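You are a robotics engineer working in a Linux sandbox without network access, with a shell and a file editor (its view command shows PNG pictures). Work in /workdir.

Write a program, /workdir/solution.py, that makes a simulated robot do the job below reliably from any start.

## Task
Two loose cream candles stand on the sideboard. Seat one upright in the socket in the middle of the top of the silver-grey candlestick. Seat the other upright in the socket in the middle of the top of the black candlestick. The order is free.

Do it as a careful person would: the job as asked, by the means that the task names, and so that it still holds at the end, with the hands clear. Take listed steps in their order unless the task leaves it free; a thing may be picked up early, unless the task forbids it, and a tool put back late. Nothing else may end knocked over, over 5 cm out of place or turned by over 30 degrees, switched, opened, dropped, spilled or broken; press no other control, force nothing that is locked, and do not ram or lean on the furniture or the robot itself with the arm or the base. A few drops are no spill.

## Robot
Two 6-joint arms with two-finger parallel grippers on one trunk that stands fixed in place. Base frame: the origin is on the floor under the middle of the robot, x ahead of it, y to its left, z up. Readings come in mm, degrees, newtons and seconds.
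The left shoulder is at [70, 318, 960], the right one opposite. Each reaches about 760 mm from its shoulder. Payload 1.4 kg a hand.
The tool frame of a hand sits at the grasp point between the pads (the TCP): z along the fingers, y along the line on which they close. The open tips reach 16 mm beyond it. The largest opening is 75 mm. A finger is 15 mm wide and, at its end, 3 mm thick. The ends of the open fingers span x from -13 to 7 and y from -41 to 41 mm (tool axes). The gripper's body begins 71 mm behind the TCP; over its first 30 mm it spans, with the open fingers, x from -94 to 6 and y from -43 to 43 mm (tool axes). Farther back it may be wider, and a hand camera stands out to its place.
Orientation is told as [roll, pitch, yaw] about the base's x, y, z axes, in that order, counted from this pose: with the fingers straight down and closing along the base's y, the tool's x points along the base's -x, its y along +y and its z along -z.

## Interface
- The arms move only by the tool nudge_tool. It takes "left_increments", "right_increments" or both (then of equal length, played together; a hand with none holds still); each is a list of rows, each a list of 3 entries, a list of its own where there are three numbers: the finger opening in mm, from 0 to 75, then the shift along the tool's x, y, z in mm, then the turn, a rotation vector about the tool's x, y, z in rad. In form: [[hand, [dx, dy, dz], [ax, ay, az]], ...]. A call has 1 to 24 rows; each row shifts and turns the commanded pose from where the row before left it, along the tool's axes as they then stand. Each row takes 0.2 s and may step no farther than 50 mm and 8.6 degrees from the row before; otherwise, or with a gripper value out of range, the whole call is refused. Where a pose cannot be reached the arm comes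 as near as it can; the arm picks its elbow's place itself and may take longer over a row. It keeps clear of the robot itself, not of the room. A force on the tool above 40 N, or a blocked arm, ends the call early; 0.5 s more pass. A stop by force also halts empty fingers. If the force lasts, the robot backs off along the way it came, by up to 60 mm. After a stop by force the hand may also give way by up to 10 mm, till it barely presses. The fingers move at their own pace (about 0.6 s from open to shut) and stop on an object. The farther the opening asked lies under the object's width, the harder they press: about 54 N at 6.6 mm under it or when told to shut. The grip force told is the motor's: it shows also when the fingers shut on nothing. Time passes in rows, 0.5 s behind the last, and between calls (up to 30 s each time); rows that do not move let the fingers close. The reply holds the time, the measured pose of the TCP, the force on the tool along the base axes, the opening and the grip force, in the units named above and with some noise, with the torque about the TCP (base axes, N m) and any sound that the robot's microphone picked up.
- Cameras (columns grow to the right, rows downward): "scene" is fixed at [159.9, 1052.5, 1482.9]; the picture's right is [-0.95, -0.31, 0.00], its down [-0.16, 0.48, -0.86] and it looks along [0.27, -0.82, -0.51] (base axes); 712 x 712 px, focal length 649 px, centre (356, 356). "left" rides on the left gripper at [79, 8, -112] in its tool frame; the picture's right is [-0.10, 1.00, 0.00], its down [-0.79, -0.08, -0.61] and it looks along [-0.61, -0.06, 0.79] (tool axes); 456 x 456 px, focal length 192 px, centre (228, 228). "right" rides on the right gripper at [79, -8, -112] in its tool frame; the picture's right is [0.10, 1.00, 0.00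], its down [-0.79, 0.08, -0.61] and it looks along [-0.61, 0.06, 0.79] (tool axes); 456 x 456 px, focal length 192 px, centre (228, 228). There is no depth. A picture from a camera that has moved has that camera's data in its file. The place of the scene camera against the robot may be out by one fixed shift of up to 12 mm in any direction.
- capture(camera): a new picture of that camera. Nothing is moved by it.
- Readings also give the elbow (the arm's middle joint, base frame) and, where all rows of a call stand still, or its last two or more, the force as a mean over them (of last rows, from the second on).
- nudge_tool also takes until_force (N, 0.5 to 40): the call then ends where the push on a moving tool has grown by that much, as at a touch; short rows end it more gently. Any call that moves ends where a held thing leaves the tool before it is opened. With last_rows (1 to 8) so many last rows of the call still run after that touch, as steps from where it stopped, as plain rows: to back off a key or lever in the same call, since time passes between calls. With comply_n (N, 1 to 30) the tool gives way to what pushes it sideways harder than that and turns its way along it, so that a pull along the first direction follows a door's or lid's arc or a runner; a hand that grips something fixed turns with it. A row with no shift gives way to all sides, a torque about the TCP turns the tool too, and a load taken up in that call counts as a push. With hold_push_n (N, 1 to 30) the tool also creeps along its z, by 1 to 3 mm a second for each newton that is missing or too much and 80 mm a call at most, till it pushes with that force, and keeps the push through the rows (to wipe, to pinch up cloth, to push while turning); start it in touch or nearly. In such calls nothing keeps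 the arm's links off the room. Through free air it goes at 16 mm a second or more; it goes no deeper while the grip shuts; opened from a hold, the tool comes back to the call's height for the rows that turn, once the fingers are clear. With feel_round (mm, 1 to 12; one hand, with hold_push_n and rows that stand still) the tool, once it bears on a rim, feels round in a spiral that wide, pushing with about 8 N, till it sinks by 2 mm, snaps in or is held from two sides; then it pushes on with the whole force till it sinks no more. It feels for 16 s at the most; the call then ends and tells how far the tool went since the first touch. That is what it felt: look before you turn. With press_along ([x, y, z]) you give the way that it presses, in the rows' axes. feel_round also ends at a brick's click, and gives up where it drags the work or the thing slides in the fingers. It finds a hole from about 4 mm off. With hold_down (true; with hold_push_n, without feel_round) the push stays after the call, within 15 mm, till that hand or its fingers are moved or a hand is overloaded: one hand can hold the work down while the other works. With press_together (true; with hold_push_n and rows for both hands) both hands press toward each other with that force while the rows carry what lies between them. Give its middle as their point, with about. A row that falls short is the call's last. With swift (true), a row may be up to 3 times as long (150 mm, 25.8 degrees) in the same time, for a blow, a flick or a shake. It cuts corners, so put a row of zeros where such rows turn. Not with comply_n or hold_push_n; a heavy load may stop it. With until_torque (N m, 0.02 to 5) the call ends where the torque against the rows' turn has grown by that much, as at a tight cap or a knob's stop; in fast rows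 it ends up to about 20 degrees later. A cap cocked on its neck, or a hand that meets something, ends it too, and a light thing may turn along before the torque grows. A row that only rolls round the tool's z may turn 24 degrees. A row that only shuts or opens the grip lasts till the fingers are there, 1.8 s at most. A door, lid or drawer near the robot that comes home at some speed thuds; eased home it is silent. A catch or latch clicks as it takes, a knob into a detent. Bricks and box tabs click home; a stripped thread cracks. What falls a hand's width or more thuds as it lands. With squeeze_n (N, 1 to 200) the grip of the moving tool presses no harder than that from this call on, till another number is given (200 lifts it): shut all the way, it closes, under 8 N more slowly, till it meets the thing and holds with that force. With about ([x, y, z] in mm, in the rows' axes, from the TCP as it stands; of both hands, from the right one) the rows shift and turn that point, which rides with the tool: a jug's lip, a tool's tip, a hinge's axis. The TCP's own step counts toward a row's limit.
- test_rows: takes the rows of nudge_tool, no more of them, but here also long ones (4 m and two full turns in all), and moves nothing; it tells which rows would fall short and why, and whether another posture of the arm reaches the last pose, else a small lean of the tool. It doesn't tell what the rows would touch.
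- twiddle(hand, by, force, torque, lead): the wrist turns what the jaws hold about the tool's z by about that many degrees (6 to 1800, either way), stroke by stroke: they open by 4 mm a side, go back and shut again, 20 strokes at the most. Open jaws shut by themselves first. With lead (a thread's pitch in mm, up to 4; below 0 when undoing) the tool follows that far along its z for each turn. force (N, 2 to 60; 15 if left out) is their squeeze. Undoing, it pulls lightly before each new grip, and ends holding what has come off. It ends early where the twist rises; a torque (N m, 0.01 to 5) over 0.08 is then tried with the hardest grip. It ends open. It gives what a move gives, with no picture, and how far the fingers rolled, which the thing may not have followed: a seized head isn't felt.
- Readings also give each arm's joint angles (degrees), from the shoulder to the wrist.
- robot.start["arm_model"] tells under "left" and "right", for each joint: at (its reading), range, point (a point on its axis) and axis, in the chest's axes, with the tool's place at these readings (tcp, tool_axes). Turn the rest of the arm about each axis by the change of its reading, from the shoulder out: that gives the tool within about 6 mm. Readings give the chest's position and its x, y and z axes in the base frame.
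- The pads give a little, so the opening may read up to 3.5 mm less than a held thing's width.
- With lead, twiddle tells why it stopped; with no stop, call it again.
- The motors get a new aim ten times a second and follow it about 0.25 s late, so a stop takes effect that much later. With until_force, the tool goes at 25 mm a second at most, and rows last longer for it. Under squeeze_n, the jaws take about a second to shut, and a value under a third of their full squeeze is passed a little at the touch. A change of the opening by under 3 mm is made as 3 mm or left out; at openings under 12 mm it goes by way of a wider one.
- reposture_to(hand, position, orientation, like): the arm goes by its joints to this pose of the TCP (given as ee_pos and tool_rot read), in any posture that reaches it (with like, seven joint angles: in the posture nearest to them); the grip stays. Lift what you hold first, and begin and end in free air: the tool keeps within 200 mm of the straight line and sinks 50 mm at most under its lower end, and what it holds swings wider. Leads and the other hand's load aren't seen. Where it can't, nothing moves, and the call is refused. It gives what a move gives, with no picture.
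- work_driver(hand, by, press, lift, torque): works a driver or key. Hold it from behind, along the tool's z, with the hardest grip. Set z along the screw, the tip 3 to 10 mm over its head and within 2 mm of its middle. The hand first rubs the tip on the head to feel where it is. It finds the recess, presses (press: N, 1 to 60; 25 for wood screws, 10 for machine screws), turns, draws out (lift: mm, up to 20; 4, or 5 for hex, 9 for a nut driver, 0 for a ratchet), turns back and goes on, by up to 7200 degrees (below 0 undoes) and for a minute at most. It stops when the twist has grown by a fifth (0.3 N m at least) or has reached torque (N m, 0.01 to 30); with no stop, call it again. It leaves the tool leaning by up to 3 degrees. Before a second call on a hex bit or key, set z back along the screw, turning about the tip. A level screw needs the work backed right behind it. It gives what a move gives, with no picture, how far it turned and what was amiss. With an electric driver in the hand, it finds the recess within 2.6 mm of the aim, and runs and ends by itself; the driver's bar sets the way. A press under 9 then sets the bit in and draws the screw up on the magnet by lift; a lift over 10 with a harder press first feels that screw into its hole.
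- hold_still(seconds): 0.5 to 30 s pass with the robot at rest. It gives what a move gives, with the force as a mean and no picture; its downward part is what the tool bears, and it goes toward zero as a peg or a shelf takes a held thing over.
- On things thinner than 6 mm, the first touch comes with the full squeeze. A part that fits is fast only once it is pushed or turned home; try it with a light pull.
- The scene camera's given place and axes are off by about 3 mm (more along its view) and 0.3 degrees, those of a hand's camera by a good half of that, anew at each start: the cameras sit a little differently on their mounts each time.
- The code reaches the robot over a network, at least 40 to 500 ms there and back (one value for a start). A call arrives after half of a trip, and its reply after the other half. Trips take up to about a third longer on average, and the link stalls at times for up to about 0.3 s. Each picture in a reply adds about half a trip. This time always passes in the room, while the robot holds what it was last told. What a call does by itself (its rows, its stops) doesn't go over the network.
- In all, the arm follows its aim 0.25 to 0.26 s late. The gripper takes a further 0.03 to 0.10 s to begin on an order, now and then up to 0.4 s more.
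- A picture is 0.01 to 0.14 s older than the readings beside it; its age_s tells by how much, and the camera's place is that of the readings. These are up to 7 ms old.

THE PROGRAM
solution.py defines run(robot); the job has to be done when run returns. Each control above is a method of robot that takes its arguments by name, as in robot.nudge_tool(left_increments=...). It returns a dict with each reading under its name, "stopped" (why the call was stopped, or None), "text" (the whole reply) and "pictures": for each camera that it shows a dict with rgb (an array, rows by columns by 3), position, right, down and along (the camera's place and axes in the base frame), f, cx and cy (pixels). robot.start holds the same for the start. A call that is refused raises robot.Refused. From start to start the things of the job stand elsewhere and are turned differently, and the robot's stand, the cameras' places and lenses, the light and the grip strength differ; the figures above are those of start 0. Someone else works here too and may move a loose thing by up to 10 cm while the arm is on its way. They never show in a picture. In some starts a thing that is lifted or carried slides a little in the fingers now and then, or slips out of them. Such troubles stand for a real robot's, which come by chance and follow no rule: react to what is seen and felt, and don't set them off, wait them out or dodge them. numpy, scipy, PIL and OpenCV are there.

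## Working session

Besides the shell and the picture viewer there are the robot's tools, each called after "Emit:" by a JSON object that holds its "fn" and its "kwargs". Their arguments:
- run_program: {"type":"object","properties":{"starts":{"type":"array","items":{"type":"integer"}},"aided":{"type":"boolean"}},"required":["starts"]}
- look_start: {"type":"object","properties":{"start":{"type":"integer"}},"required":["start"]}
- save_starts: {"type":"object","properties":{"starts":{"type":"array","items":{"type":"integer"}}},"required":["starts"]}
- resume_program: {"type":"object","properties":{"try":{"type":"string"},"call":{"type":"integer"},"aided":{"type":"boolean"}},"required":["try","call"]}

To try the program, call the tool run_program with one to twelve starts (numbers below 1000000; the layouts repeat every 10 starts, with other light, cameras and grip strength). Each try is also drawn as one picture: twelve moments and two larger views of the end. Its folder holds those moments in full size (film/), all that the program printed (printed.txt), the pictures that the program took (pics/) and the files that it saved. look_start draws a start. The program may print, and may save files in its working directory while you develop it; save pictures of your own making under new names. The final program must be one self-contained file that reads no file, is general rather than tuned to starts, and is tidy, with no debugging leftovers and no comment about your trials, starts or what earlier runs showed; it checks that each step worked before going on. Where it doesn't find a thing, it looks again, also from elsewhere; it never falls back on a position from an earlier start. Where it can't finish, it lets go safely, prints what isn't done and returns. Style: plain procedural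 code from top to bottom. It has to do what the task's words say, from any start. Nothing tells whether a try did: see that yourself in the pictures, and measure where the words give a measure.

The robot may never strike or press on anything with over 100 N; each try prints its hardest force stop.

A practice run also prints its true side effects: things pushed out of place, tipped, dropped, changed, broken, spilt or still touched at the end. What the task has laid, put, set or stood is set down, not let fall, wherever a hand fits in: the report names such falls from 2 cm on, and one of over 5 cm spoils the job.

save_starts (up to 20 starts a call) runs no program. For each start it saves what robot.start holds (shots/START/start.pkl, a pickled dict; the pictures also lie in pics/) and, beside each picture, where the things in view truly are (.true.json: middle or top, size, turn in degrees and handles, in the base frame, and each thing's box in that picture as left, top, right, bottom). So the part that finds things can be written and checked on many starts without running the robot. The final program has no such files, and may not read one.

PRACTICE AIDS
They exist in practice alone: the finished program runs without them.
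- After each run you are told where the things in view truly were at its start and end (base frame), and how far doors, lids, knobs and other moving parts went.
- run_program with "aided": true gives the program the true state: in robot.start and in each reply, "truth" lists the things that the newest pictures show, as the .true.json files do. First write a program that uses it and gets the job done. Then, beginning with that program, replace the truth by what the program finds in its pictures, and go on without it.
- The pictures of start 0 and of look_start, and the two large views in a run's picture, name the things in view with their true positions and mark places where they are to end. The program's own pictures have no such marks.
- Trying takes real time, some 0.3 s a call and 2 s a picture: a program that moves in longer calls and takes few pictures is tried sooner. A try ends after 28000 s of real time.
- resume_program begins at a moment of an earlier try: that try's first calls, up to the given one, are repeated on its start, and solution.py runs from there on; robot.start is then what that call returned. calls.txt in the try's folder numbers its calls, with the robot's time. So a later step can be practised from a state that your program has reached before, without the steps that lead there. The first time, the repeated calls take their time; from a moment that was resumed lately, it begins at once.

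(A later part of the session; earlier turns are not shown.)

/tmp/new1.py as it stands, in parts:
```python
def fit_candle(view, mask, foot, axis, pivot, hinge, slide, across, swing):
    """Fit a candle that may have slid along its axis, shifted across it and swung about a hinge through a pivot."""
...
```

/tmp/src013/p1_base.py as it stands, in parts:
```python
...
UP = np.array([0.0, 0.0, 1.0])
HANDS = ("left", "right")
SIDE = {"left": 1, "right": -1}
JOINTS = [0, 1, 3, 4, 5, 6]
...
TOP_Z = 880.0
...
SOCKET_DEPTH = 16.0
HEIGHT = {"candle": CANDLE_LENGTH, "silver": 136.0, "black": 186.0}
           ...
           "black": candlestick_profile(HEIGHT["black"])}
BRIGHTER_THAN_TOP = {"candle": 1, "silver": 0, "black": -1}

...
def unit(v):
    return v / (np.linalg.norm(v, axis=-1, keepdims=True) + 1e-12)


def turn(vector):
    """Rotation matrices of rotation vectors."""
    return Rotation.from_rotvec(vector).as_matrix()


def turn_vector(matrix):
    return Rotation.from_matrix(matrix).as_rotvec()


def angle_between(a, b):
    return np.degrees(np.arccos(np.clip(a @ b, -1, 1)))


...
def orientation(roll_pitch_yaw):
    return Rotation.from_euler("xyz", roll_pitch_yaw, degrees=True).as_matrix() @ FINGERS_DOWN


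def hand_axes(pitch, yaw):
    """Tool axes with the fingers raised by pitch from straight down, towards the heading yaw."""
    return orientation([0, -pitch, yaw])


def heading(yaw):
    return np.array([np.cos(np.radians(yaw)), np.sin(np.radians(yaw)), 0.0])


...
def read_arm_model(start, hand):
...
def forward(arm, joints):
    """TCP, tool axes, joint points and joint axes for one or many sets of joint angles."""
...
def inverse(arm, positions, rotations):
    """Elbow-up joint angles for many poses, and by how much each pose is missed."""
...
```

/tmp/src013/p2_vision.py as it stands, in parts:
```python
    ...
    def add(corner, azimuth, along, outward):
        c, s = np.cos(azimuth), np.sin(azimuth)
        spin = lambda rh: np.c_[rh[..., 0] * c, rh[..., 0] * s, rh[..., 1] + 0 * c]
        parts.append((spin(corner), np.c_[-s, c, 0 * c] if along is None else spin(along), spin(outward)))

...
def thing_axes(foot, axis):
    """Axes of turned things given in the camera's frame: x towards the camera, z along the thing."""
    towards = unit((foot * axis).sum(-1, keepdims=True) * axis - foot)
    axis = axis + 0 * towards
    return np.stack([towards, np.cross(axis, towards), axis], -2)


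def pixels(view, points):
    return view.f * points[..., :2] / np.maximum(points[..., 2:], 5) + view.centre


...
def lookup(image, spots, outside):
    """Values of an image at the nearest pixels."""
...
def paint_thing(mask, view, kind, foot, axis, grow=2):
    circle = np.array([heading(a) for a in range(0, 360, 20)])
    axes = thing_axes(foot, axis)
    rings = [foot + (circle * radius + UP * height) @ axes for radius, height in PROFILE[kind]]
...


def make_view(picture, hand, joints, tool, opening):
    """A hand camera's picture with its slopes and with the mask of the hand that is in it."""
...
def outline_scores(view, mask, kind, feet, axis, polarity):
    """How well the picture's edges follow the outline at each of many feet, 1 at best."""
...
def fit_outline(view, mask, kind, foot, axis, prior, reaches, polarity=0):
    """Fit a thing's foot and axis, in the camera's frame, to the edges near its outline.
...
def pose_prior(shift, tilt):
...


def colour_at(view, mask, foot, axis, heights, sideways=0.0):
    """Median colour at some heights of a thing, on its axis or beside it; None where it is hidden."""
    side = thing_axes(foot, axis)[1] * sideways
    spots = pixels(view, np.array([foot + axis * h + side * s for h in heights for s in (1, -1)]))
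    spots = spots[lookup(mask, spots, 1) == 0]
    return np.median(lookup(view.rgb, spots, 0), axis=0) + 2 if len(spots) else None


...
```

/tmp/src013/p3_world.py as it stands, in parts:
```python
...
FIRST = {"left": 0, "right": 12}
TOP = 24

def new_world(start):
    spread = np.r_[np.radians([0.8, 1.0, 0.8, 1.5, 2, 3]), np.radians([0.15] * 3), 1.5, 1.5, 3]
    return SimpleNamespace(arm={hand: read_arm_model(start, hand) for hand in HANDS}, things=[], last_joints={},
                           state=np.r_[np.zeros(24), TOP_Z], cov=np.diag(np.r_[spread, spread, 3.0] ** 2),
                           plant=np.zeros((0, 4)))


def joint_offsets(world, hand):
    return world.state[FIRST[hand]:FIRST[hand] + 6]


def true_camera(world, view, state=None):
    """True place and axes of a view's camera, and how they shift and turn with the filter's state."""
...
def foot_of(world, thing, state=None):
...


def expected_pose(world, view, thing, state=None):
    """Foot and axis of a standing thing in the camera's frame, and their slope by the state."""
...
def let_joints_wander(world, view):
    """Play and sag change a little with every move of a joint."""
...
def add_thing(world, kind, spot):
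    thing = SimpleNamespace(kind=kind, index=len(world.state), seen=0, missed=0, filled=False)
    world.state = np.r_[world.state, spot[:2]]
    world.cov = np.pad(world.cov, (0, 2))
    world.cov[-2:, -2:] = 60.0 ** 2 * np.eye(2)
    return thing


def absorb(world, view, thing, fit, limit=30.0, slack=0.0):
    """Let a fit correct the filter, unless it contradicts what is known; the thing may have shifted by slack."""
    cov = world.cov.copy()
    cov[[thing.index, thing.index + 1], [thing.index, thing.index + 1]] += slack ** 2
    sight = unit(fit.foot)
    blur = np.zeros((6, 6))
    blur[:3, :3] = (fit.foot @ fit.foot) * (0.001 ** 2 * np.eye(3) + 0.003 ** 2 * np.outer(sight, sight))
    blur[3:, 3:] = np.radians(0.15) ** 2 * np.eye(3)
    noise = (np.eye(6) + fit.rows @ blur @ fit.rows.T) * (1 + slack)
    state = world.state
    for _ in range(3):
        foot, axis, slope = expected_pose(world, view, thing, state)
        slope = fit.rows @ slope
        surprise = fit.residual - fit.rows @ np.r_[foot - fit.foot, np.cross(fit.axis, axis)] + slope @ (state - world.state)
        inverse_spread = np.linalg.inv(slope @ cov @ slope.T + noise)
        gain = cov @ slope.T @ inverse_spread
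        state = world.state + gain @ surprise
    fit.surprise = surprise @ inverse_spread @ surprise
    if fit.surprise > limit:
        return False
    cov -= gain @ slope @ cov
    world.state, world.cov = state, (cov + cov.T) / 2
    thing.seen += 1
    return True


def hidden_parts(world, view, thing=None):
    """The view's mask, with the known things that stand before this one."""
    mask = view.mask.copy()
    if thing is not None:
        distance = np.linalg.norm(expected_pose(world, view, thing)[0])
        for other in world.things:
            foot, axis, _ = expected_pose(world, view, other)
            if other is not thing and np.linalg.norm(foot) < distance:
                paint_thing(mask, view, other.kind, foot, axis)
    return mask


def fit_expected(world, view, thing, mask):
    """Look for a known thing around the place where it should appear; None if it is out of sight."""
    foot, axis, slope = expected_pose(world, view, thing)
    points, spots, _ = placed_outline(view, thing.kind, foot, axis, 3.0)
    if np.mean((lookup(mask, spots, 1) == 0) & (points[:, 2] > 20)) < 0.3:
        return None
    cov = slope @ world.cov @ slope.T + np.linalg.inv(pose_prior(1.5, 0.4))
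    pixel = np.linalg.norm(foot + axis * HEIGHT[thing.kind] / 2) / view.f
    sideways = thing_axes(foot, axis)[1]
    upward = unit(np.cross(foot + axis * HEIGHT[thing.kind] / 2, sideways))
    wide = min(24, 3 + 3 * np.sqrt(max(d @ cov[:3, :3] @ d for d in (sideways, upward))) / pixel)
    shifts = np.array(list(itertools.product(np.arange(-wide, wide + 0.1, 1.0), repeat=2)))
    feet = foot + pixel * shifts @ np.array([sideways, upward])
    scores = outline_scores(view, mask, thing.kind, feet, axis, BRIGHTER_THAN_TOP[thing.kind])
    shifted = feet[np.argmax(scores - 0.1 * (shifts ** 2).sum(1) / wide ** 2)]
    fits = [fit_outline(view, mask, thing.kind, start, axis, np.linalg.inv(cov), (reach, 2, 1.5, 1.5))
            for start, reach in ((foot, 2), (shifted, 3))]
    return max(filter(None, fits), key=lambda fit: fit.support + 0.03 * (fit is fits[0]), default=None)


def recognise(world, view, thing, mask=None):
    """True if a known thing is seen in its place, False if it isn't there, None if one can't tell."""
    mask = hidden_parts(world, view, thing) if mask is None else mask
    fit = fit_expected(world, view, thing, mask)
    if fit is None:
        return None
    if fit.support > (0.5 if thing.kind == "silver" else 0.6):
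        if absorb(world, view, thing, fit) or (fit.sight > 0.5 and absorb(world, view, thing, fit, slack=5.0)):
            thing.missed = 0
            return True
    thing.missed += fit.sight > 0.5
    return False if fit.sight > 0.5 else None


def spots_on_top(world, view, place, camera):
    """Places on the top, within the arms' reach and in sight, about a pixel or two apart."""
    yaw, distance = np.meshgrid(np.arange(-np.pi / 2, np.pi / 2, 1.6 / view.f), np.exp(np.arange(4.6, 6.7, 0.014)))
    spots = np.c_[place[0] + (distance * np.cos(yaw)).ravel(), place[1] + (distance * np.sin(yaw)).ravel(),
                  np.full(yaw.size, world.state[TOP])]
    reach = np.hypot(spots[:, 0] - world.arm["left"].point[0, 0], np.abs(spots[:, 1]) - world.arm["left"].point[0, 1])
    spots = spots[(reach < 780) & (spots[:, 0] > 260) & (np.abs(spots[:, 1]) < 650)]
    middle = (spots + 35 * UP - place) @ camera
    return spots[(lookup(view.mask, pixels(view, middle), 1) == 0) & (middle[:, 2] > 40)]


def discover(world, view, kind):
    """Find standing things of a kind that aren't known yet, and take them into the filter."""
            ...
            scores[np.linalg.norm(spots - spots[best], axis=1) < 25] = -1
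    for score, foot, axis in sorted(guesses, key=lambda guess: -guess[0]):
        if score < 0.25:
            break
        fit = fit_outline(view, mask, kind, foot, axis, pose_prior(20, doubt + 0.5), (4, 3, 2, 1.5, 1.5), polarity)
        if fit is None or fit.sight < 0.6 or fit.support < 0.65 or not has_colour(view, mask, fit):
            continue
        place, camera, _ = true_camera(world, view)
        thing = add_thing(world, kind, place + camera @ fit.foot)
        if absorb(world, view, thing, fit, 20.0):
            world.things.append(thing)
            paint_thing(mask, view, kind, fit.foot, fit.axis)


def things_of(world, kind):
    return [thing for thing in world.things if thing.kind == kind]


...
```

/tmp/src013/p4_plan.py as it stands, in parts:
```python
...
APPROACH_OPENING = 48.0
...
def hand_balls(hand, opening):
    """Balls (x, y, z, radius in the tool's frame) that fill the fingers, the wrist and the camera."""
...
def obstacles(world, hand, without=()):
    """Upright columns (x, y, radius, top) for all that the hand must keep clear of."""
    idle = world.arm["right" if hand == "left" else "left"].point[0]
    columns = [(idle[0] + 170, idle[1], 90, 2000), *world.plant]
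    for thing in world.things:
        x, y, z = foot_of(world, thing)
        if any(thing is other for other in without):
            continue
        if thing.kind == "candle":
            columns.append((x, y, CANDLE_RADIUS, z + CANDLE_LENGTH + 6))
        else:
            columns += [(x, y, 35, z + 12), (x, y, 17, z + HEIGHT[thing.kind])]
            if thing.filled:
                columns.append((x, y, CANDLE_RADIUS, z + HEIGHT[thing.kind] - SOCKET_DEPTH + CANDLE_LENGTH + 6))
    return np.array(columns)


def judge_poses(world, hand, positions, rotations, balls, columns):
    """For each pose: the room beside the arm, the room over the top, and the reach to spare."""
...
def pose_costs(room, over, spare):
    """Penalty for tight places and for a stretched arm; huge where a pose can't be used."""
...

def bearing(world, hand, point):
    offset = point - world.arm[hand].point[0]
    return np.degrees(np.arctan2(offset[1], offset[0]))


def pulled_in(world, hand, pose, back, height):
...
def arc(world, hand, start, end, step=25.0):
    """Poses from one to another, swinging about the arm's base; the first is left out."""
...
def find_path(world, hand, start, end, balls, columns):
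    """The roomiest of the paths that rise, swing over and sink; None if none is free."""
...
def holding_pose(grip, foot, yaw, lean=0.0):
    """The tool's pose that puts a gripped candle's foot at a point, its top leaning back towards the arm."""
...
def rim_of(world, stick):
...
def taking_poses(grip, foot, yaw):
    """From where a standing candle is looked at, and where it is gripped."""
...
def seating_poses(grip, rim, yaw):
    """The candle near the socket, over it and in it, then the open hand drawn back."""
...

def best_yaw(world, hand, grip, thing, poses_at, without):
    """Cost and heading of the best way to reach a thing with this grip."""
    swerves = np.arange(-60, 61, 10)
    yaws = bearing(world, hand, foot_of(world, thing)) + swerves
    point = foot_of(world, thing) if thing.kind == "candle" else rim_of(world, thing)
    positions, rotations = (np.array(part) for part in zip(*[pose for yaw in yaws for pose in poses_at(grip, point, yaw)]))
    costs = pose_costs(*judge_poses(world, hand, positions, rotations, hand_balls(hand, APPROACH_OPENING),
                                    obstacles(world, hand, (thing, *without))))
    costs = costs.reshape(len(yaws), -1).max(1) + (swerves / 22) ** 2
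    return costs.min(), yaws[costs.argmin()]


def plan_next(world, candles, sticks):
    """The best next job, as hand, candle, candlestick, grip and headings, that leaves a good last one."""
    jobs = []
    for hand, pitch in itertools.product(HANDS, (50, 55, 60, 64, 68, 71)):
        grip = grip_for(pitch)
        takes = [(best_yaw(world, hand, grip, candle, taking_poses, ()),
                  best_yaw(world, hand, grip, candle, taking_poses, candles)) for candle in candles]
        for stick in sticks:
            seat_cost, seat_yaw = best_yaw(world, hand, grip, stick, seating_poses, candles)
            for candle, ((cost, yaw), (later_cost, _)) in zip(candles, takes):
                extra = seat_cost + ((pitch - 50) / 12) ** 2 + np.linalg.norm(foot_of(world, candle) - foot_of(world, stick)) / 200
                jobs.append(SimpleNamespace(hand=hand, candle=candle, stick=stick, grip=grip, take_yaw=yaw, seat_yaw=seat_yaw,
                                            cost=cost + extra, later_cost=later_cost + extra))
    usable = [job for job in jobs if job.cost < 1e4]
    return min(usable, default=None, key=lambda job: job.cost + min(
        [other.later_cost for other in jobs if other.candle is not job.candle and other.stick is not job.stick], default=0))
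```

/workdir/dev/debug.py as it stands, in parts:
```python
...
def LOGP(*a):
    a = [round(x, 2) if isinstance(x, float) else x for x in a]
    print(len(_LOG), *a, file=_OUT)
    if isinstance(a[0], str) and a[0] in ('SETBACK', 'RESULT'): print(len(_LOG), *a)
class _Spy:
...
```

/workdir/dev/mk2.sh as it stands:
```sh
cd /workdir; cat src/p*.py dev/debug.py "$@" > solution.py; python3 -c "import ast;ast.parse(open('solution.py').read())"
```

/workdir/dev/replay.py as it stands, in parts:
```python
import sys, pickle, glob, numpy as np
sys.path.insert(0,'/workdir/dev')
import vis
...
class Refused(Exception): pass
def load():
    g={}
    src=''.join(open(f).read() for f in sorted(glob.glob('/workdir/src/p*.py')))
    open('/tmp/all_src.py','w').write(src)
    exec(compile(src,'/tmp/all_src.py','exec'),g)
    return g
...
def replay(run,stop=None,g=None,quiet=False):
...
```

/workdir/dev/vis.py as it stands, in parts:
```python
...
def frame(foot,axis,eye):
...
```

View /tmp/a.png

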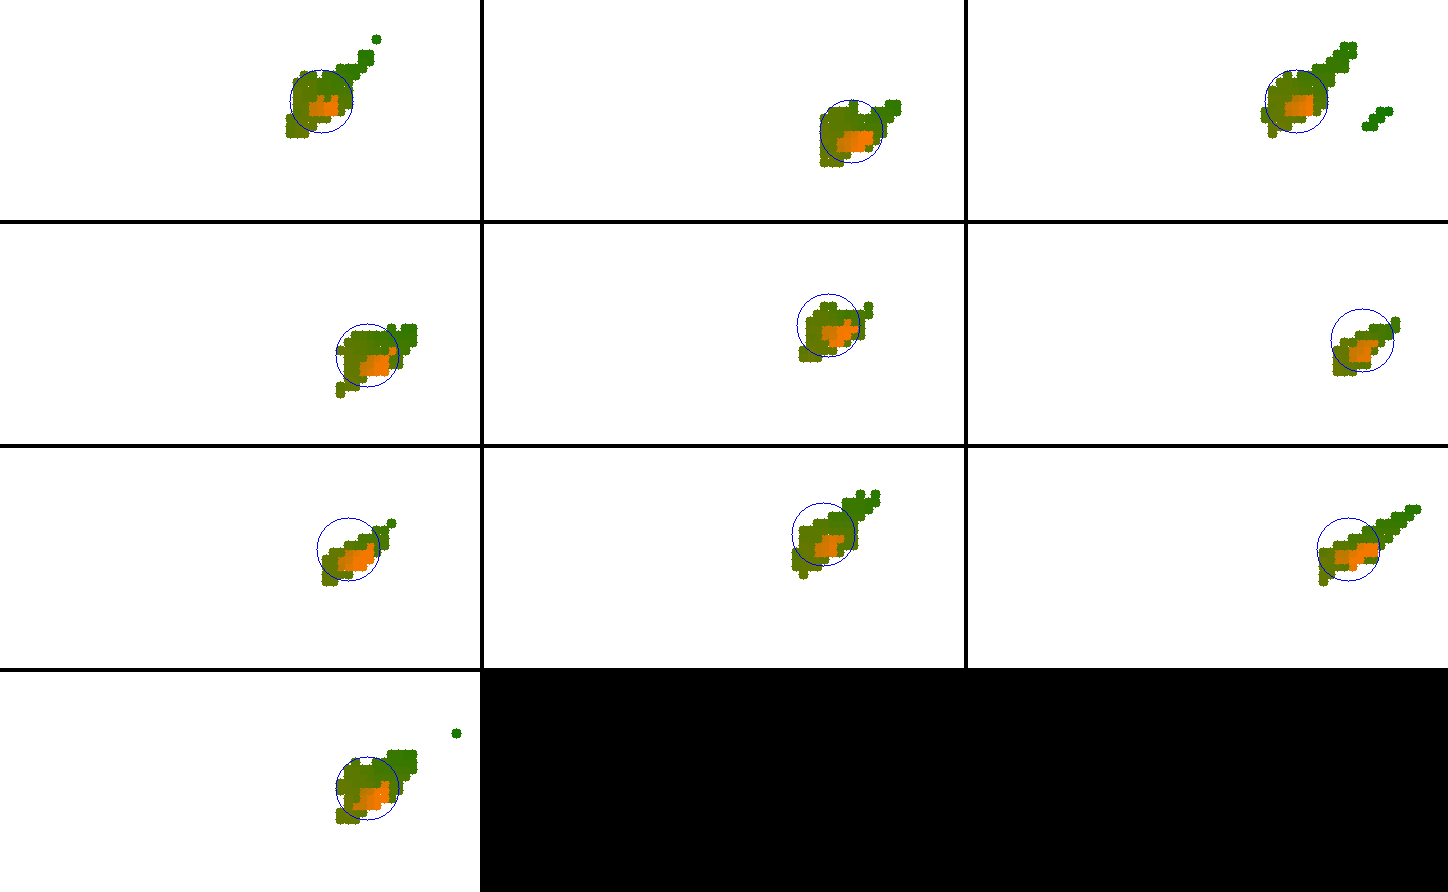

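```bash
cd /workdir && python3 - <<'E'
def sub(path, old, new, count=1):
    s=open(path).read(); assert s.count(old)>=1,(path,old); open(path,'w').write(s.replace(old,new,count))
def cut(path, a, b, new):
    s=open(path).read(); i=s.index(a); j=s.index(b,i) if b else len(s); open(path,'w').write(s[:i]+new+s[j:])

# ---- vision
cut('src/p2_vision.py','def colour_at','def colour_at','''def fit_candle(view, mask, foot, axis, pivot, hinge, slide, across, swing):
    """Fit a candle that may have slid along its axis, shifted across it and swung about a hinge through a pivot."""
    shifts = np.linspace(-3, 3, 61)
    scores = outline_scores(view, mask, "candle", foot + slide * shifts[:, None] * axis, axis, 0)
    start = foot + slide * shifts[np.argmax(scores - 0.006 * shifts ** 2)] * axis
    modes = [np.r_[axis * slide, 0, 0, 0], np.radians(swing) * np.r_[np.cross(hinge, foot - pivot), hinge],
             np.radians(across) * np.r_[0, 0, 0, np.cross(hinge, axis)]]
    cov = sum(np.outer(mode, mode) for mode in modes) + np.linalg.inv(pose_prior(across, 0.1))
    return fit_outline(view, mask, "candle", start, axis, np.linalg.inv(cov), (4, 3, 2, 1.5, 1.5))


''')

# ---- world
p='src/p3_world.py'
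cut(p,'def new_world','def joint_offsets','''def new_world(robot):
    start = robot.start
    spread = np.r_[np.radians([0.8, 1.0, 0.8, 1.5, 2, 3]), np.radians([0.15] * 3), 1.5, 1.5, 3]
    friction = np.radians([[-0.2, -0.6, -0.7, -0.6, -0.3, -0.2], [0.2, 0.6, 0.3, 0.4, 0.3, 0.2]])
    world = SimpleNamespace(robot=robot, reply=start, things=[], plants=np.zeros((0, 4)), held=None, last_joints={},
                            state=np.r_[np.zeros(24), TOP_Z], cov=np.diag(np.r_[spread, spread, 3.0] ** 2), started=set())
    world.arm = {hand: read_arm_model(start, hand) for hand in HANDS}
    world.aim = {hand: read_pose(world, hand) for hand in HANDS}
    world.opening = {hand: start[hand + "_width"] for hand in HANDS}
    world.lead = {hand: friction.copy() for hand in HANDS}
    return world


def read_pose(world, hand):
    return np.array(world.reply[hand + "_ee_pos"], float), orientation(world.reply[hand + "_tool_rot"])


def read_joints(world, hand):
    return np.radians(world.reply[hand + "_joint angles"])[JOINTS]


''')
sub(p,"seen=0, missed=0, filled=False)","seen=0, missed=0, in_place=None, doubted=False,\n                            filled=0, too_high=0.0)")
sub(p,'''unless it contradicts what is known; the thing may have shifted by slack."""
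    cov = world.cov.copy()
    cov[[thing.index, thing.index + 1], [thing.index, thing.index + 1]] += slack ** 2
''','''unless it contradicts what is known; slack allows for a shift of thing and joints."""
    cov = world.cov.copy()
    loose = np.r_[thing.index, thing.index + 1, FIRST[view.hand] + np.arange(6)]
    cov[loose, loose] += (slack * np.r_[1, 1, np.radians([0.06] * 6)]) ** 2
''')
sub(p,'''                paint_thing(mask, view, other.kind, foot, axis)
    return mask
''','''                paint_thing(mask, view, other.kind, foot, axis)
                if other.filled > 0:
                    paint_thing(mask, view, "candle", foot + axis * (HEIGHT[other.kind] - SOCKET_DEPTH), axis)
    return mask
''')
cut(p,'def hidden_parts','def fit_expected','''def hidden_parts(world, view, thing=None):
    """The view's mask, with the known things that stand before this one, or with all of them."""
    mask = view.mask.copy()
    distance = np.linalg.norm(expected_pose(world, view, thing)[0]) if thing else np.inf
    for other in world.things:
        foot, axis, _ = expected_pose(world, view, other)
        if other is not thing and not other.missed and np.linalg.norm(foot) < distance:
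            paint_thing(mask, view, other.kind, foot, axis)
            if other.filled > 0:
                paint_thing(mask, view, "candle", foot + axis * (HEIGHT[other.kind] - SOCKET_DEPTH), axis)
    return mask


''')
sub(p,'''    if np.mean((lookup(mask, spots, 1) == 0) & (points[:, 2] > 20)) < 0.3:
        return None
''','''    visible = (lookup(mask, spots, 1) == 0) & (points[:, 2] > 20)
    if visible.mean() < 0.3 and visible.sum() < 35:
        return None
''')
cut(p,'def recognise','def spots_on_top','''def recognise(world, view, thing, mask):
    """True if a known thing is seen in its place, False if it isn't there, None if one can't tell."""
    fit = fit_expected(world, view, thing, mask)
    if fit is None:
        return None
    if fit.support > (0.5 if thing.kind == "silver" else 0.6):
        clear = fit.sight > 0.5 or fit.support > 0.8
        if absorb(world, view, thing, fit) or (clear and absorb(world, view, thing, fit, slack=5.0)):
            thing.missed = 0
            return True
    thing.missed += fit.sight > 0.5
    return False if fit.sight > 0.5 else None


def check_socket(world, view, stick, mask):
    """Count a vote for or against a candle in the socket; from nearby, measure how much too high it stands."""
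    foot, axis, _ = expected_pose(world, view, stick)
    paint_thing(mask, view, stick.kind, foot, axis, 1)
    floor = foot + axis * (HEIGHT[stick.kind] - SOCKET_DEPTH)
    fit = fit_candle(view, mask, floor, axis, floor, thing_axes(foot, axis)[1], 4.0, 1.0, 2.0)
    if fit is not None and fit.sight > 0.45:
        stick.filled = np.clip(stick.filled + int(fit.support > 0.8) - int(fit.support < 0.6), -1, 3)
        if fit.support > 0.8 and np.linalg.norm(floor) < 280:
            stick.too_high = (fit.foot - floor) @ axis


''')
sub(p,'''    mask = view.mask.copy()
    for other in world.things:
        paint_thing(mask, view, other.kind, *expected_pose(world, view, other)[:2])
    polarity''','''    mask = hidden_parts(world, view)
    polarity''')
sub(p,'''        thing = add_thing(world, kind, place + camera @ fit.foot)
        if absorb(world, view, thing, fit, 20.0):
            world.things.append(thing)
''','''        thing = add_thing(world, kind, place + camera @ fit.foot)
        if absorb(world, view, thing, fit, 20.0):
            world.things = [other for other in world.things if other.kind != kind or not other.missed
                            or np.linalg.norm(foot_of(world, other) - foot_of(world, thing)) > 20] + [thing]
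''')
cut(p,'def things_of',None,'''def best_known(world, kind, count):
    """The things of a kind that were seen most often, and more than once."""
    things = [thing for thing in world.things if thing.kind == kind and thing.seen > 1]
    return sorted(things, key=lambda thing: (thing.missed, -thing.seen))[:count]


def candlesticks(world):
    return best_known(world, "silver", 1) + best_known(world, "black", 1)


def loose_count(world):
    return max(0, 2 - bool(world.held) - sum(stick.filled > 0 for stick in candlesticks(world)))


def lacking(world):
    """The kinds of which fewer are known than there must be."""
    counts = {"black": 1, "candle": loose_count(world), "silver": 1}
    return [kind for kind, count in counts.items() if sum(not thing.missed for thing in best_known(world, kind, count)) < count]


def study(world, view):
    """Recognise the known things in a view, and see whether the candlesticks hold candles."""
    let_joints_wander(world, view)
    for thing in sorted(world.things, key=lambda thing: ("black", "candle", "silver").index(thing.kind)):
        mask = hidden_parts(world, view, thing)
        thing.in_place = recognise(world, view, thing, mask)
        if thing.in_place and thing.kind != "candle":
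            check_socket(world, view, thing, mask)


def find_plants(world, views):
    """Columns (x, y, radius, top) around the places that are green, or yellow, in the views of both hands."""
    grid = np.mgrid[250:850:12, -750:750:12, 15:400:12].reshape(3, -1).T + UP * world.state[TOP]
    votes = []
    for view in views:
        place, camera, _ = true_camera(world, view)
        points = (grid - place) @ camera
        red, green, blue = view.rgb.transpose(2, 0, 1)
        coloured = np.dstack([green > 1.15 * np.maximum(red, blue) + 2, np.minimum(red, green) > 1.8 * blue + 15])
        vote = 2 * cv2.dilate(coloured.astype(np.uint8), np.ones((7, 7))).astype(np.int8) - 1
        votes.append(lookup(vote * (view.mask == 0)[..., None], pixels(view, points), 0) * (points[:, 2:] > 30))
    hits, misses = np.array(votes) > 0, np.array(votes) < 0
    left = np.array([view.hand == "left" for view in views])
    solid = grid[(hits[left].any(0) & hits[~left].any(0) & (hits.sum(0) >= 3 + 2 * misses.sum(0))).any(1)]
    cells = np.rint(solid[:, :2] / 30) * 30
    return np.array([(*cell, 20, solid[(cells == cell).all(1), 2].max() + 8) for cell in np.unique(cells, axis=0)]).reshape(-1, 4)


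''')

# ---- planning
p='src/p4_plan.py'
sub(p,'*world.plant]','*world.plants]')
sub(p,'            if thing.filled:','            if thing.filled > 0:')
cut(p,'def best_yaw','def plan_next','''def best_yaw(world, hand, grip, point, poses_at, without):
    """Cost and heading of the best way to reach a point with this grip."""
    swerves = np.arange(-60, 61, 10)
    yaws = bearing(world, hand, point) + swerves
    poses = [pose for yaw in yaws for pose in poses_at(grip, point, yaw)]
    costs = costs_at(world, hand, poses, hand_balls(hand, APPROACH_OPENING), without)
    costs = costs.reshape(len(yaws), -1).max(1) + (swerves / 22) ** 2
    return costs.min(), yaws[costs.argmin()]


''')
cut(p,'def bearing','def bearing','''def costs_at(world, hand, poses, balls, without=()):
    positions, rotations = (np.array(part) for part in zip(*poses))
    return pose_costs(*judge_poses(world, hand, positions, rotations, balls, obstacles(world, hand, without)))


''')
sub(p,'''        takes = [(best_yaw(world, hand, grip, candle, taking_poses, ()),
                  best_yaw(world, hand, grip, candle, taking_poses, candles)) for candle in candles]''',
'''        takes = [[best_yaw(world, hand, grip, foot_of(world, candle), taking_poses, without) for without in ([candle], candles)]
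                 for candle in candles]''')
sub(p,"best_yaw(world, hand, grip, stick, seating_poses, candles)","best_yaw(world, hand, grip, rim_of(world, stick), seating_poses, [stick, *candles])")
E
cat > src/p5_move.py <<'E'
# ---------------------------------------------------------------- moving and looking

# Poses of the left hand (x, y, z, pitch, yaw) that overlook the sideboard; the right hand's are mirrored.
LOOKOUTS = [(290, 290, 1140, 48, -15), (300, 170, 1140, 48, -30), (320, 200, 1125, 52, 0), (300, 260, 1135, 50, -45)]
SPARE_LOOKOUTS = [(300, 330, 1140, 42, 20), (310, 60, 1150, 42, -25), (390, 230, 1200, 32, -15), (310, 110, 1150, 42, 10)]


class Setback(Exception):
    """A step did not work; the program takes stock and tries anew."""


def true_pose(world, hand):
    """Where the tool truly is, by its reading and the joint offsets."""
    joints = read_joints(world, hand)
    tcp, rot, _, _ = forward(world.arm[hand], np.array([joints, joints + joint_offsets(world, hand)]))
    position, axes = read_pose(world, hand)
    return position + tcp[1] - tcp[0], rot[1] @ rot[0].T @ axes


def holds(world, hand):
    return world.held is not None and world.held.hand == hand


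def command(world, hand, positions, rotations, rest=1, **options):
    """Send the tool through poses in the readings' frame, a row for each, and let it rest."""
    rows = []
    here, axes = world.aim[hand]
    for position, rot in zip(positions, rotations):
        twist = turn_vector(axes.T @ rot)
        count = 1 + int(max(np.linalg.norm(position - here) / 45, np.degrees(np.linalg.norm(twist)) / 8))
        for _ in range(count):
            rows.append([float(world.opening[hand]), ((position - here) / count @ axes).tolist(), (twist / count).tolist()])
            axes = axes @ turn(twist / count)
        here = position
    rows += [[float(world.opening[hand]), [0.0] * 3, [0.0] * 3]] * rest
    for first in range(0, len(rows), 24):
        world.reply = world.robot.nudge_tool(**{hand + "_increments": rows[first:first + 24]}, **options)
        if world.reply["stopped"]:
            break
    astray = world.reply["stopped"] or np.linalg.norm(read_pose(world, hand)[0] - here) > 30
    world.aim[hand] = read_pose(world, hand) if astray else (here, axes)
    if holds(world, hand) and world.reply[hand + "_width"] < 14:
        world.held = None
        raise Setback("the candle slipped out of the %s hand" % hand)
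    if astray:
        raise Setback("the %s hand did not get where it was sent (%s)" % (hand, world.reply["stopped"] or "no stop"))


def drive(world, hand, positions, rotations, learning=0.4):
    """Move through true poses.  Each joint is led by what its friction takes, which is learnt on the way."""
    arm, lead = world.arm[hand], world.lead[hand]
    position, rot = true_pose(world, hand)
    joints = inverse(arm, np.vstack([position, positions]), np.concatenate([[rot], rotations]))[0]
    forwards = np.clip(0.5 + np.diff(joints, axis=0) / np.radians([0.7, 0.1, 0.2, 0.2, 0.4, 0.4]), 0, 1)
    wanted = joints[-1].copy()
    joints[1:] += forwards * lead[1] + (1 - forwards) * lead[0]
    tcp, axes = forward(arm, joints - joint_offsets(world, hand))[:2]
    reading = read_pose(world, hand)
    command(world, hand, reading[0] + tcp[1:] - tcp[0], axes[1:] @ axes[0].T @ reading[1])
    position, rot = true_pose(world, hand)
    reached = inverse(arm, position[None], rot[None])[0][0]
    lead += learning * np.array([1 - forwards[-1], forwards[-1]]) * np.clip(wanted - reached, -0.01, 0.01)


def move(world, hand, waypoints, step=25.0):
    """Move through true poses, on arcs about the arm's base."""
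    corners = [true_pose(world, hand), *waypoints]
    legs = [arc(world, hand, a, b, step) for a, b in zip(corners, corners[1:])]
    drive(world, hand, *(np.concatenate(part) for part in zip(*legs)))


def shift(world, hand, up, back=0.0, step=10.0):
    """Move up, and back from where the fingers point."""
    position, rot = true_pose(world, hand)
    ahead = np.cross(rot[:, 1], UP)
    move(world, hand, [(position + UP * up - unit(ahead) * back, rot)], step)


def grip_of(world):
    """Foot and axis of the held candle in the tool's frame."""
    held = world.held
    return held.mount[0] + held.mount[1] @ held.foot, held.mount[1] @ held.axis


def loaded_balls(world, hand):
    """The hand's balls as it is now, with those of a candle in it."""
    balls = hand_balls(hand, max(world.opening[hand], 20))
    if not holds(world, hand):
        return balls
    foot, axis = grip_of(world)
    return np.vstack([balls, [(*(foot + axis * h), 11) for h in (8, 24, 40)]])


def path_to(world, hand, end):
    return find_path(world, hand, true_pose(world, hand), end, loaded_balls(world, hand), obstacles(world, hand))


def travel(world, hand, end):
    """Go to a true pose by a path that is clear of the things, for the hand and for what it holds."""
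    path = path_to(world, hand, end)
    if path is None:
        raise Setback("there is no clear path for the %s hand" % hand)
    move(world, hand, path[1:])


def set_opening(world, hand, opening, rest=3, **options):
    world.opening[hand] = opening
    command(world, hand, [], [], rest, **options)


def take_view(world, hand):
    """A new picture of a hand's camera, with a candle in that hand masked out."""
    picture = world.robot.capture(camera=hand)["pictures"][hand]
    view = make_view(picture, hand, read_joints(world, hand), read_pose(world, hand), world.reply[hand + "_width"])
    view.hand_mask = view.mask.copy()
    if holds(world, hand):
        paint_thing(view.mask, view, "candle", world.held.foot, world.held.axis, 3)
    world.view = view  #DEV
    return view


def look(world, hand, needed=None):
    """Look from where the hand is; the needed thing has to be seen, and nothing may have left its place."""
    view = take_view(world, hand)
    study(world, view)
    LOGP('see', [(t.kind, t.in_place, int(t.filled), round(t.too_high, 1)) for t in world.things])
    for thing in world.things:
        if (thing is needed and not thing.in_place) or (thing.in_place is False and not thing.doubted):
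            thing.doubted = True
            raise Setback("the %s is not where it was" % NAME[thing.kind])
    return view


def lookout(hand, numbers=LOOKOUTS[0]):
    x, y, z, pitch, yaw = numbers
    return np.array([x, y * SIDE[hand], z], float), hand_axes(pitch, yaw * SIDE[hand])


def leave_start(world, hand):
    """Back away from the sideboard before rising, since leaves may hang beside the fingers."""
    position, rot = true_pose(world, hand)
    yaw = bearing(world, hand, position)
    back = np.linalg.norm((position - world.arm[hand].point[0])[:2]) - 175
    world.opening[hand] = APPROACH_OPENING
    clear = pulled_in(world, hand, (position, rot), max(back, 0), position[2] + 10)
    raised = pulled_in(world, hand, (position, hand_axes(30, yaw)), max(back - 25, 0), 1080)
    move(world, hand, [clear, raised, lookout(hand)])
    world.started.add(hand)


def retreat(world, hand):
    """Bring a hand from wherever it is to its first lookout."""
    if hand not in world.started:
        return leave_start(world, hand)
    if not holds(world, hand) and world.opening[hand] != APPROACH_OPENING:
        set_opening(world, hand, APPROACH_OPENING)
    if np.linalg.norm(true_pose(world, hand)[0] - lookout(hand)[0]) > 40:
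        shift(world, hand, 25, 0 if holds(world, hand) else 35)
        travel(world, hand, lookout(hand))


def survey(world):
    """Look over the sideboard with both hands' cameras, and from further places if something is lacking."""
    views = []
    for lookouts, hand in itertools.product((LOOKOUTS, SPARE_LOOKOUTS), HANDS):
        if lookouts is SPARE_LOOKOUTS and not lacking(world):
            break
        for numbers in lookouts:
            path = path_to(world, hand, lookout(hand, numbers))
            if path is None:
                continue
            move(world, hand, path[1:])
            views.append(take_view(world, hand))
            study(world, views[-1])
            world.things = [thing for thing in world.things if thing.missed < min(thing.seen, 2)]
            for kind in lacking(world):
                discover(world, views[-1], kind)
        if len({view.hand for view in views}) == 2:
            world.plants = find_plants(world, views)
        travel(world, hand, lookout(hand))
    LOGP('things', [(t.kind, t.seen, int(t.missed), int(t.filled), foot_of(world, t)[:2].round()) for t in world.things], len(world.plants))


E
cat > src/p6_job.py <<'E'
# ---------------------------------------------------------------- the job

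# Steps (ahead of the socket's middle, above its rim, lean) that hook the foot in, straighten and lower the candle.
HOOKS = ([(6, 6, 15), (5, 3, 15), (4, 0.5, 15), (2, -0.5, 15), (0, -1.5, 15), (-2, -2.5, 14), (-2, -3, 12)],
         [(6, 6, 20), (5, 3, 20), (3, 1.5, 20), (1, 0.5, 20), (-1, -0.5, 18), (-2, -1.5, 15), (-2, -2.5, 12.5)])
LOWERING = [(-1.5, -3.5, 10), (-1, -4.7, 7.5), (-0.5, -6.5, 5), (0, -9, 2.5), (0, -12, 0), (0, -15.5, 0)]
ATTEMPTS = 10


def camera_mount(world, view):
    """Place and axes of a view's camera in the tool's frame."""
    place, camera, _ = true_camera(world, view)
    position, rot = true_pose(world, view.hand)
    return (place - position) @ rot, rot.T @ camera


def fit_held(world, view, mask, slide, across, swing):
    """Fit the held candle, which may have slid, shifted and swung about the line on which the pads close."""
    held = world.held
    return fit_candle(view, mask, held.foot, held.axis, -held.mount[0] @ held.mount[1], held.mount[1][1], slide, across, swing)


def follow_held(world, view, mask, loosely=False):
    """Keep up with a candle that slides or swings in the fingers."""
    held = world.held
    held.mount = camera_mount(world, view)
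    slid, swung = fit_held(world, view, mask, 3.0, 0.1, 0.2), fit_held(world, view, mask, 6.0, 0.3, 6.0)
    if slid is None or swung is None:
        return
    swing = angle_between(swung.axis, held.axis)
    fit = swung if loosely or swung.support > slid.support + (0.25 if swing < 7 else 0) else slid
    LOGP('held', 'swung' if fit is swung else 'slid', [(round((f.foot - held.foot) @ held.axis, 1), round(angle_between(f.axis, held.axis), 1), round(f.support, 2)) for f in (slid, swung)])
    if fit.support > 0.5:
        held.foot, held.axis = fit.foot, fit.axis


def stop_short(world, hand, thing, yaw):
    """Go to a pose well above and before a thing, and see whether all is still in place."""
    top = foot_of(world, thing) + UP * HEIGHT[thing.kind]
    poses = [(top + UP * rise - heading(yaw + swerve) * back, hand_axes(50, yaw + swerve))
             for swerve, rise, back in itertools.product((0, -25, 25), (80, 130), (75, 130))]
    costs = costs_at(world, hand, poses, loaded_balls(world, hand)) + 0.3 * np.arange(len(poses))
    if costs.min() < 1e4:
        travel(world, hand, poses[costs.argmin()])
        view = look(world, hand)
        if thing.in_place is False:
            raise Setback("the %s is not where it was" % NAME[thing.kind])
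        if holds(world, hand):
            follow_held(world, view, view.hand_mask)


def take_candle(world, job):
    hand, candle = job.hand, job.candle
    stop_short(world, hand, candle, job.take_yaw)
    travel(world, hand, taking_poses(job.grip, foot_of(world, candle), job.take_yaw)[0])
    look(world, hand, candle)
    for attempt in range(4):
        move(world, hand, [holding_pose(job.grip, foot_of(world, candle), job.take_yaw)], 12.0)
        look(world, hand, candle)
        position, rot = true_pose(world, hand)
        error = holding_pose(job.grip, foot_of(world, candle), job.take_yaw)[0] - position
        LOGP('grasp err', error @ hand_axes(90, job.take_yaw))
        if abs(error @ rot[:, 1]) < 1.2 and np.linalg.norm(error) < 3.5:
            break
    set_opening(world, hand, 0, 7, squeeze_n=50)
    if not 15 < world.reply[hand + "_width"] < 23:
        raise Setback("the fingers did not close on the candle")
    view = take_view(world, hand)
    foot, axis, _ = expected_pose(world, view, candle)
    world.things = [thing for thing in world.things if thing is not candle]
    world.held = held = SimpleNamespace(hand=hand, mount=camera_mount(world, view), foot=foot, axis=axis,
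                                        origin=foot_of(world, candle))
    for lift, freedom in (0, (0.1, 2.0, 0.5)), (20, (2.0, 0.15, 1.0)):
        if lift:
            shift(world, hand, lift, step=8.0)
            view = take_view(world, hand)
        fit = fit_held(world, view, view.hand_mask, *freedom)
        if fit is None or fit.support < 0.5:
            raise Setback("the candle is not seen between the fingers")
        LOGP('lifted', lift, *grip_of(world), fit.foot - held.foot, np.degrees(fit.axis - held.axis), fit.support)
        held.foot, held.axis = fit.foot, fit.axis


def let_go(world):
    hand, world.held = world.held.hand, None
    set_opening(world, hand, APPROACH_OPENING)
    shift(world, hand, 20, 45, 12.0)


def put_down(world):
    """Stand the held candle on the sideboard, at a free spot near to where it was taken."""
    hand, grip = world.held.hand, grip_of(world)
    options = []
    for x, y in itertools.product((0, 50, 100), (0, -60, 60, -120, 120)):
        spot = world.held.origin + [x, y, 0]
        cost, yaw = best_yaw(world, hand, grip, spot, taking_poses, ())
        cost += costs_at(world, hand, [holding_pose(grip, spot, yaw)], loaded_balls(world, hand))[0]
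        options.append((cost + np.hypot(x, y) / 50, spot, yaw))
    _, spot, yaw = min(options, key=lambda option: option[0])
    travel(world, hand, holding_pose(grip, spot + UP * 25, yaw))
    view = take_view(world, hand)
    study(world, view)
    follow_held(world, view, view.hand_mask, True)
    spot[2] = world.state[TOP]
    for height in 10, 3, -2, -5:
        position, rot = holding_pose(grip_of(world), spot + UP * height, yaw)
        drive(world, hand, position[None], rot[None], 0.4 * (height > 5))
    let_go(world)


def look_at_socket(world, job, loosely=False):
    """Take a picture that tells anew where the candlestick is and how the candle sits in the hand."""
    view = take_view(world, job.hand)
    let_joints_wander(world, view)
    seen = recognise(world, view, job.stick, view.mask)
    mask = view.hand_mask.copy()
    paint_thing(mask, view, job.stick.kind, *expected_pose(world, view, job.stick)[:2])
    follow_held(world, view, mask, loosely)
    LOGP('look', seen, *over_socket(world, job))
    return seen


def over_socket(world, job):
    """The held candle's foot from the middle of the rim (ahead, left, up), and its lean (back, right)."""
    position, rot = true_pose(world, job.hand)
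    foot, axis = grip_of(world)
    local = turn(np.radians(job.seat_yaw) * UP)
    return (position + rot @ foot - rim_of(world, job.stick)) @ local, -np.degrees(np.arcsin(rot @ axis @ local))[:2]


def steer(world, job, ahead, height, lean):
    """Bring the held candle's foot to a place over or in the socket; tell how much too high it stays."""
    foot = rim_of(world, job.stick) + heading(job.seat_yaw) * ahead + UP * height
    position, rot = holding_pose(grip_of(world), foot, job.seat_yaw, lean)
    drive(world, job.hand, position[None], rot[None], 0.4 * (height > 2))
    LOGP('   ', np.array([ahead, height, lean]), (np.concatenate(over_socket(world, job)) - [ahead, 0, height, lean, 0])[:4], np.degrees(world.lead[job.hand])[:, :4].ravel())
    return over_socket(world, job)[0][2] - height


def try_socket(world, job, hook, loosely):
    """One try at bringing the candle into the socket; tell how deep it is in."""
    for ahead, height in (8, 23), (8, 16), (7, 10):
        steer(world, job, ahead, height, hook[0][2])
        if height < 20 and not look_at_socket(world, job, loosely and height == 16):
            raise Setback("the %s is not where it was" % NAME[job.stick.kind])
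    for ahead, height, lean in hook + LOWERING:
        if steer(world, job, ahead, height, lean) > 6.5 and height < 0:
            break
    view = take_view(world, job.hand)
    mask = view.hand_mask.copy()
    paint_thing(mask, view, job.stick.kind, *expected_pose(world, view, job.stick)[:2])
    follow_held(world, view, mask)
    LOGP('RESULT', job.stick.kind, over_socket(world, job)[0])
    return -over_socket(world, job)[0][2]


def seat_candle(world, job):
    hand, stick = job.hand, job.stick
    stop_short(world, hand, stick, job.seat_yaw)
    travel(world, hand, seating_poses(grip_of(world), rim_of(world, stick), job.seat_yaw)[0])
    if not look_at_socket(world, job):
        raise Setback("the %s is not where it was" % NAME[stick.kind])
    for loosely, hook in itertools.product((False, True), HOOKS):
        depth = try_socket(world, job, hook, loosely)
        if depth > 10:
            break
        shift(world, hand, 18 + depth, step=6.0)
    else:
        put_down(world)
        raise Setback("the candle did not go into the %s" % NAME[stick.kind])
    stick.filled = 1
    let_go(world)
    look(world, hand)
    travel(world, hand, lookout(hand))
    if stick.filled < 1:
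        raise Setback("no candle is seen in the %s" % NAME[stick.kind])


def plan_held(world, sticks, kind):
    """A job for the candle that is in a hand already, by preference at the candlestick of this kind."""
    hand = world.held.hand
    for stick in sorted(sticks, key=lambda stick: stick.kind != kind):
        cost, yaw = best_yaw(world, hand, grip_of(world), rim_of(world, stick), seating_poses, [stick])
        if cost < 1e4:
            return SimpleNamespace(hand=hand, stick=stick, seat_yaw=yaw)
    put_down(world)
    raise Setback("no candlestick can be reached with this grip")


def fill_next(world):
    """Seat one more candle."""
    sticks = [stick for stick in candlesticks(world) if stick.filled < 1]
    if not world.held:
        job = plan_next(world, best_known(world, "candle", loose_count(world)), sticks)
        if job is None:
            raise Setback("no loose candle and empty candlestick are found within reach")
        LOGP('JOB', job.hand, job.stick.kind, foot_of(world, job.candle), job.grip[0], job.take_yaw, job.seat_yaw, job.cost)
        world.goal = job.stick.kind
        take_candle(world, job)
    seat_candle(world, plan_held(world, sticks, world.goal))


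def empty_kinds(world):
    return [kind for kind in ("silver", "black") if not any(stick.filled > 0 for stick in best_known(world, kind, 1))]


def run(robot):
    world = new_world(robot)
    for _ in range(ATTEMPTS):
        try:
            for hand in HANDS:
                retreat(world, hand)
            survey(world)
            for _ in empty_kinds(world):
                fill_next(world)
            for hand in HANDS:
                look(world, hand)
            if not empty_kinds(world):
                break
        except (Setback, robot.Refused) as trouble:
            print("Setback:", trouble)
            LOGP('SETBACK', trouble)
    else:
        give_up(world)
    for kind in empty_kinds(world):
        print("Not done: no candle is seated in the %s." % NAME[kind])
    for stick in candlesticks(world):
        if stick.filled > 0 and stick.too_high > 4:
            print("Not done: the candle in the %s stands %.0f mm too high." % (NAME[stick.kind], stick.too_high))


def give_up(world):
    """Stand a held candle down and draw the hands back, as far as that can be done."""
    for _ in range(3):
        try:
            if world.held:
                retreat(world, world.held.hand)
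                put_down(world)
            for hand in HANDS:
                retreat(world, hand)
            return
        except (Setback, world.robot.Refused) as trouble:
            print("Setback:", trouble)
E
python3 - <<'E'
s=open('/workdir/src/p1_base.py').read()
s=s.replace('BRIGHTER_THAN_TOP =','NAME = {"candle": "candle", "silver": "silver-grey candlestick", "black": "black candlestick"}\nBRIGHTER_THAN_TOP =')
open('/workdir/src/p1_base.py','w').write(s)
s=open('/workdir/dev/debug.py').read()
s=s.replace("a[0] in ('SETBACK', 'RESULT')","a[0] in ('RESULT',)")
open('/workdir/dev/debug.py','w').write(s)
s=open('/workdir/dev/replay.py').read()
s=s.replace("def load():\n    g={}\n    src=''.join(open(f).read() for f in sorted(glob.glob('/workdir/src/p*.py')))","def load(run=None):\n    g={}\n    src=''.join(open(f).read() for f in sorted(glob.glob('/workdir/src/p*.py')))\n    if run: src=open(glob.glob('/workdir/runs/%s*/solution.py'%run)[0]).read().split('# ---- dev only')[0]")
open('/workdir/dev/replay.py','w').write(s)
E
sh dev/mk2.sh; python3 -m pyflakes solution.py 2>&1 | head; python3 - <<'E'
import sys; sys.path.insert(0,'/workdir/dev')
from replay import *
import time; t=time.time()
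g,w,log=replay('013_start60',26); print(time.time()-t)
E
```

```text
python3.13: No module named pyflakes
22 things [('black', 8, 0, -1, array([449.,  81.])), ('candle', 4, 0, 0, array([436., 389.])), ('candle', 6, 0, 0, array([555., 191.])), ('silver', 5, 0, -1, array([556., 444.]))] 46
22 JOB left silver [435.9 388.7 878.7] [32.2 -0.  27. ] 13.29 16.22 0.66
Setback: the left hand did not get where it was sent (no stop)
23 SETBACK the left hand did not get where it was sent (no stop)
Setback: the left hand did not get where it was sent (no stop)
24 SETBACK the left hand did not get where it was sent (no stop)
diverged at 24 capture nudge_tool
4.314321994781494
```

```bash
cd /workdir && python3 - <<'E'
s=open('src/p6_job.py').read()
s=s.replace('''    stop_short(world, hand, stick, job.seat_yaw)
''','''    stop_short(world, hand, stick, job.seat_yaw)
    if stick.filled > 0:
        raise Setback("the %s holds a candle already" % NAME[stick.kind])
''')
open('src/p6_job.py','w').write(s)
E
sh dev/mk2.sh
```

```text
(no output)
```

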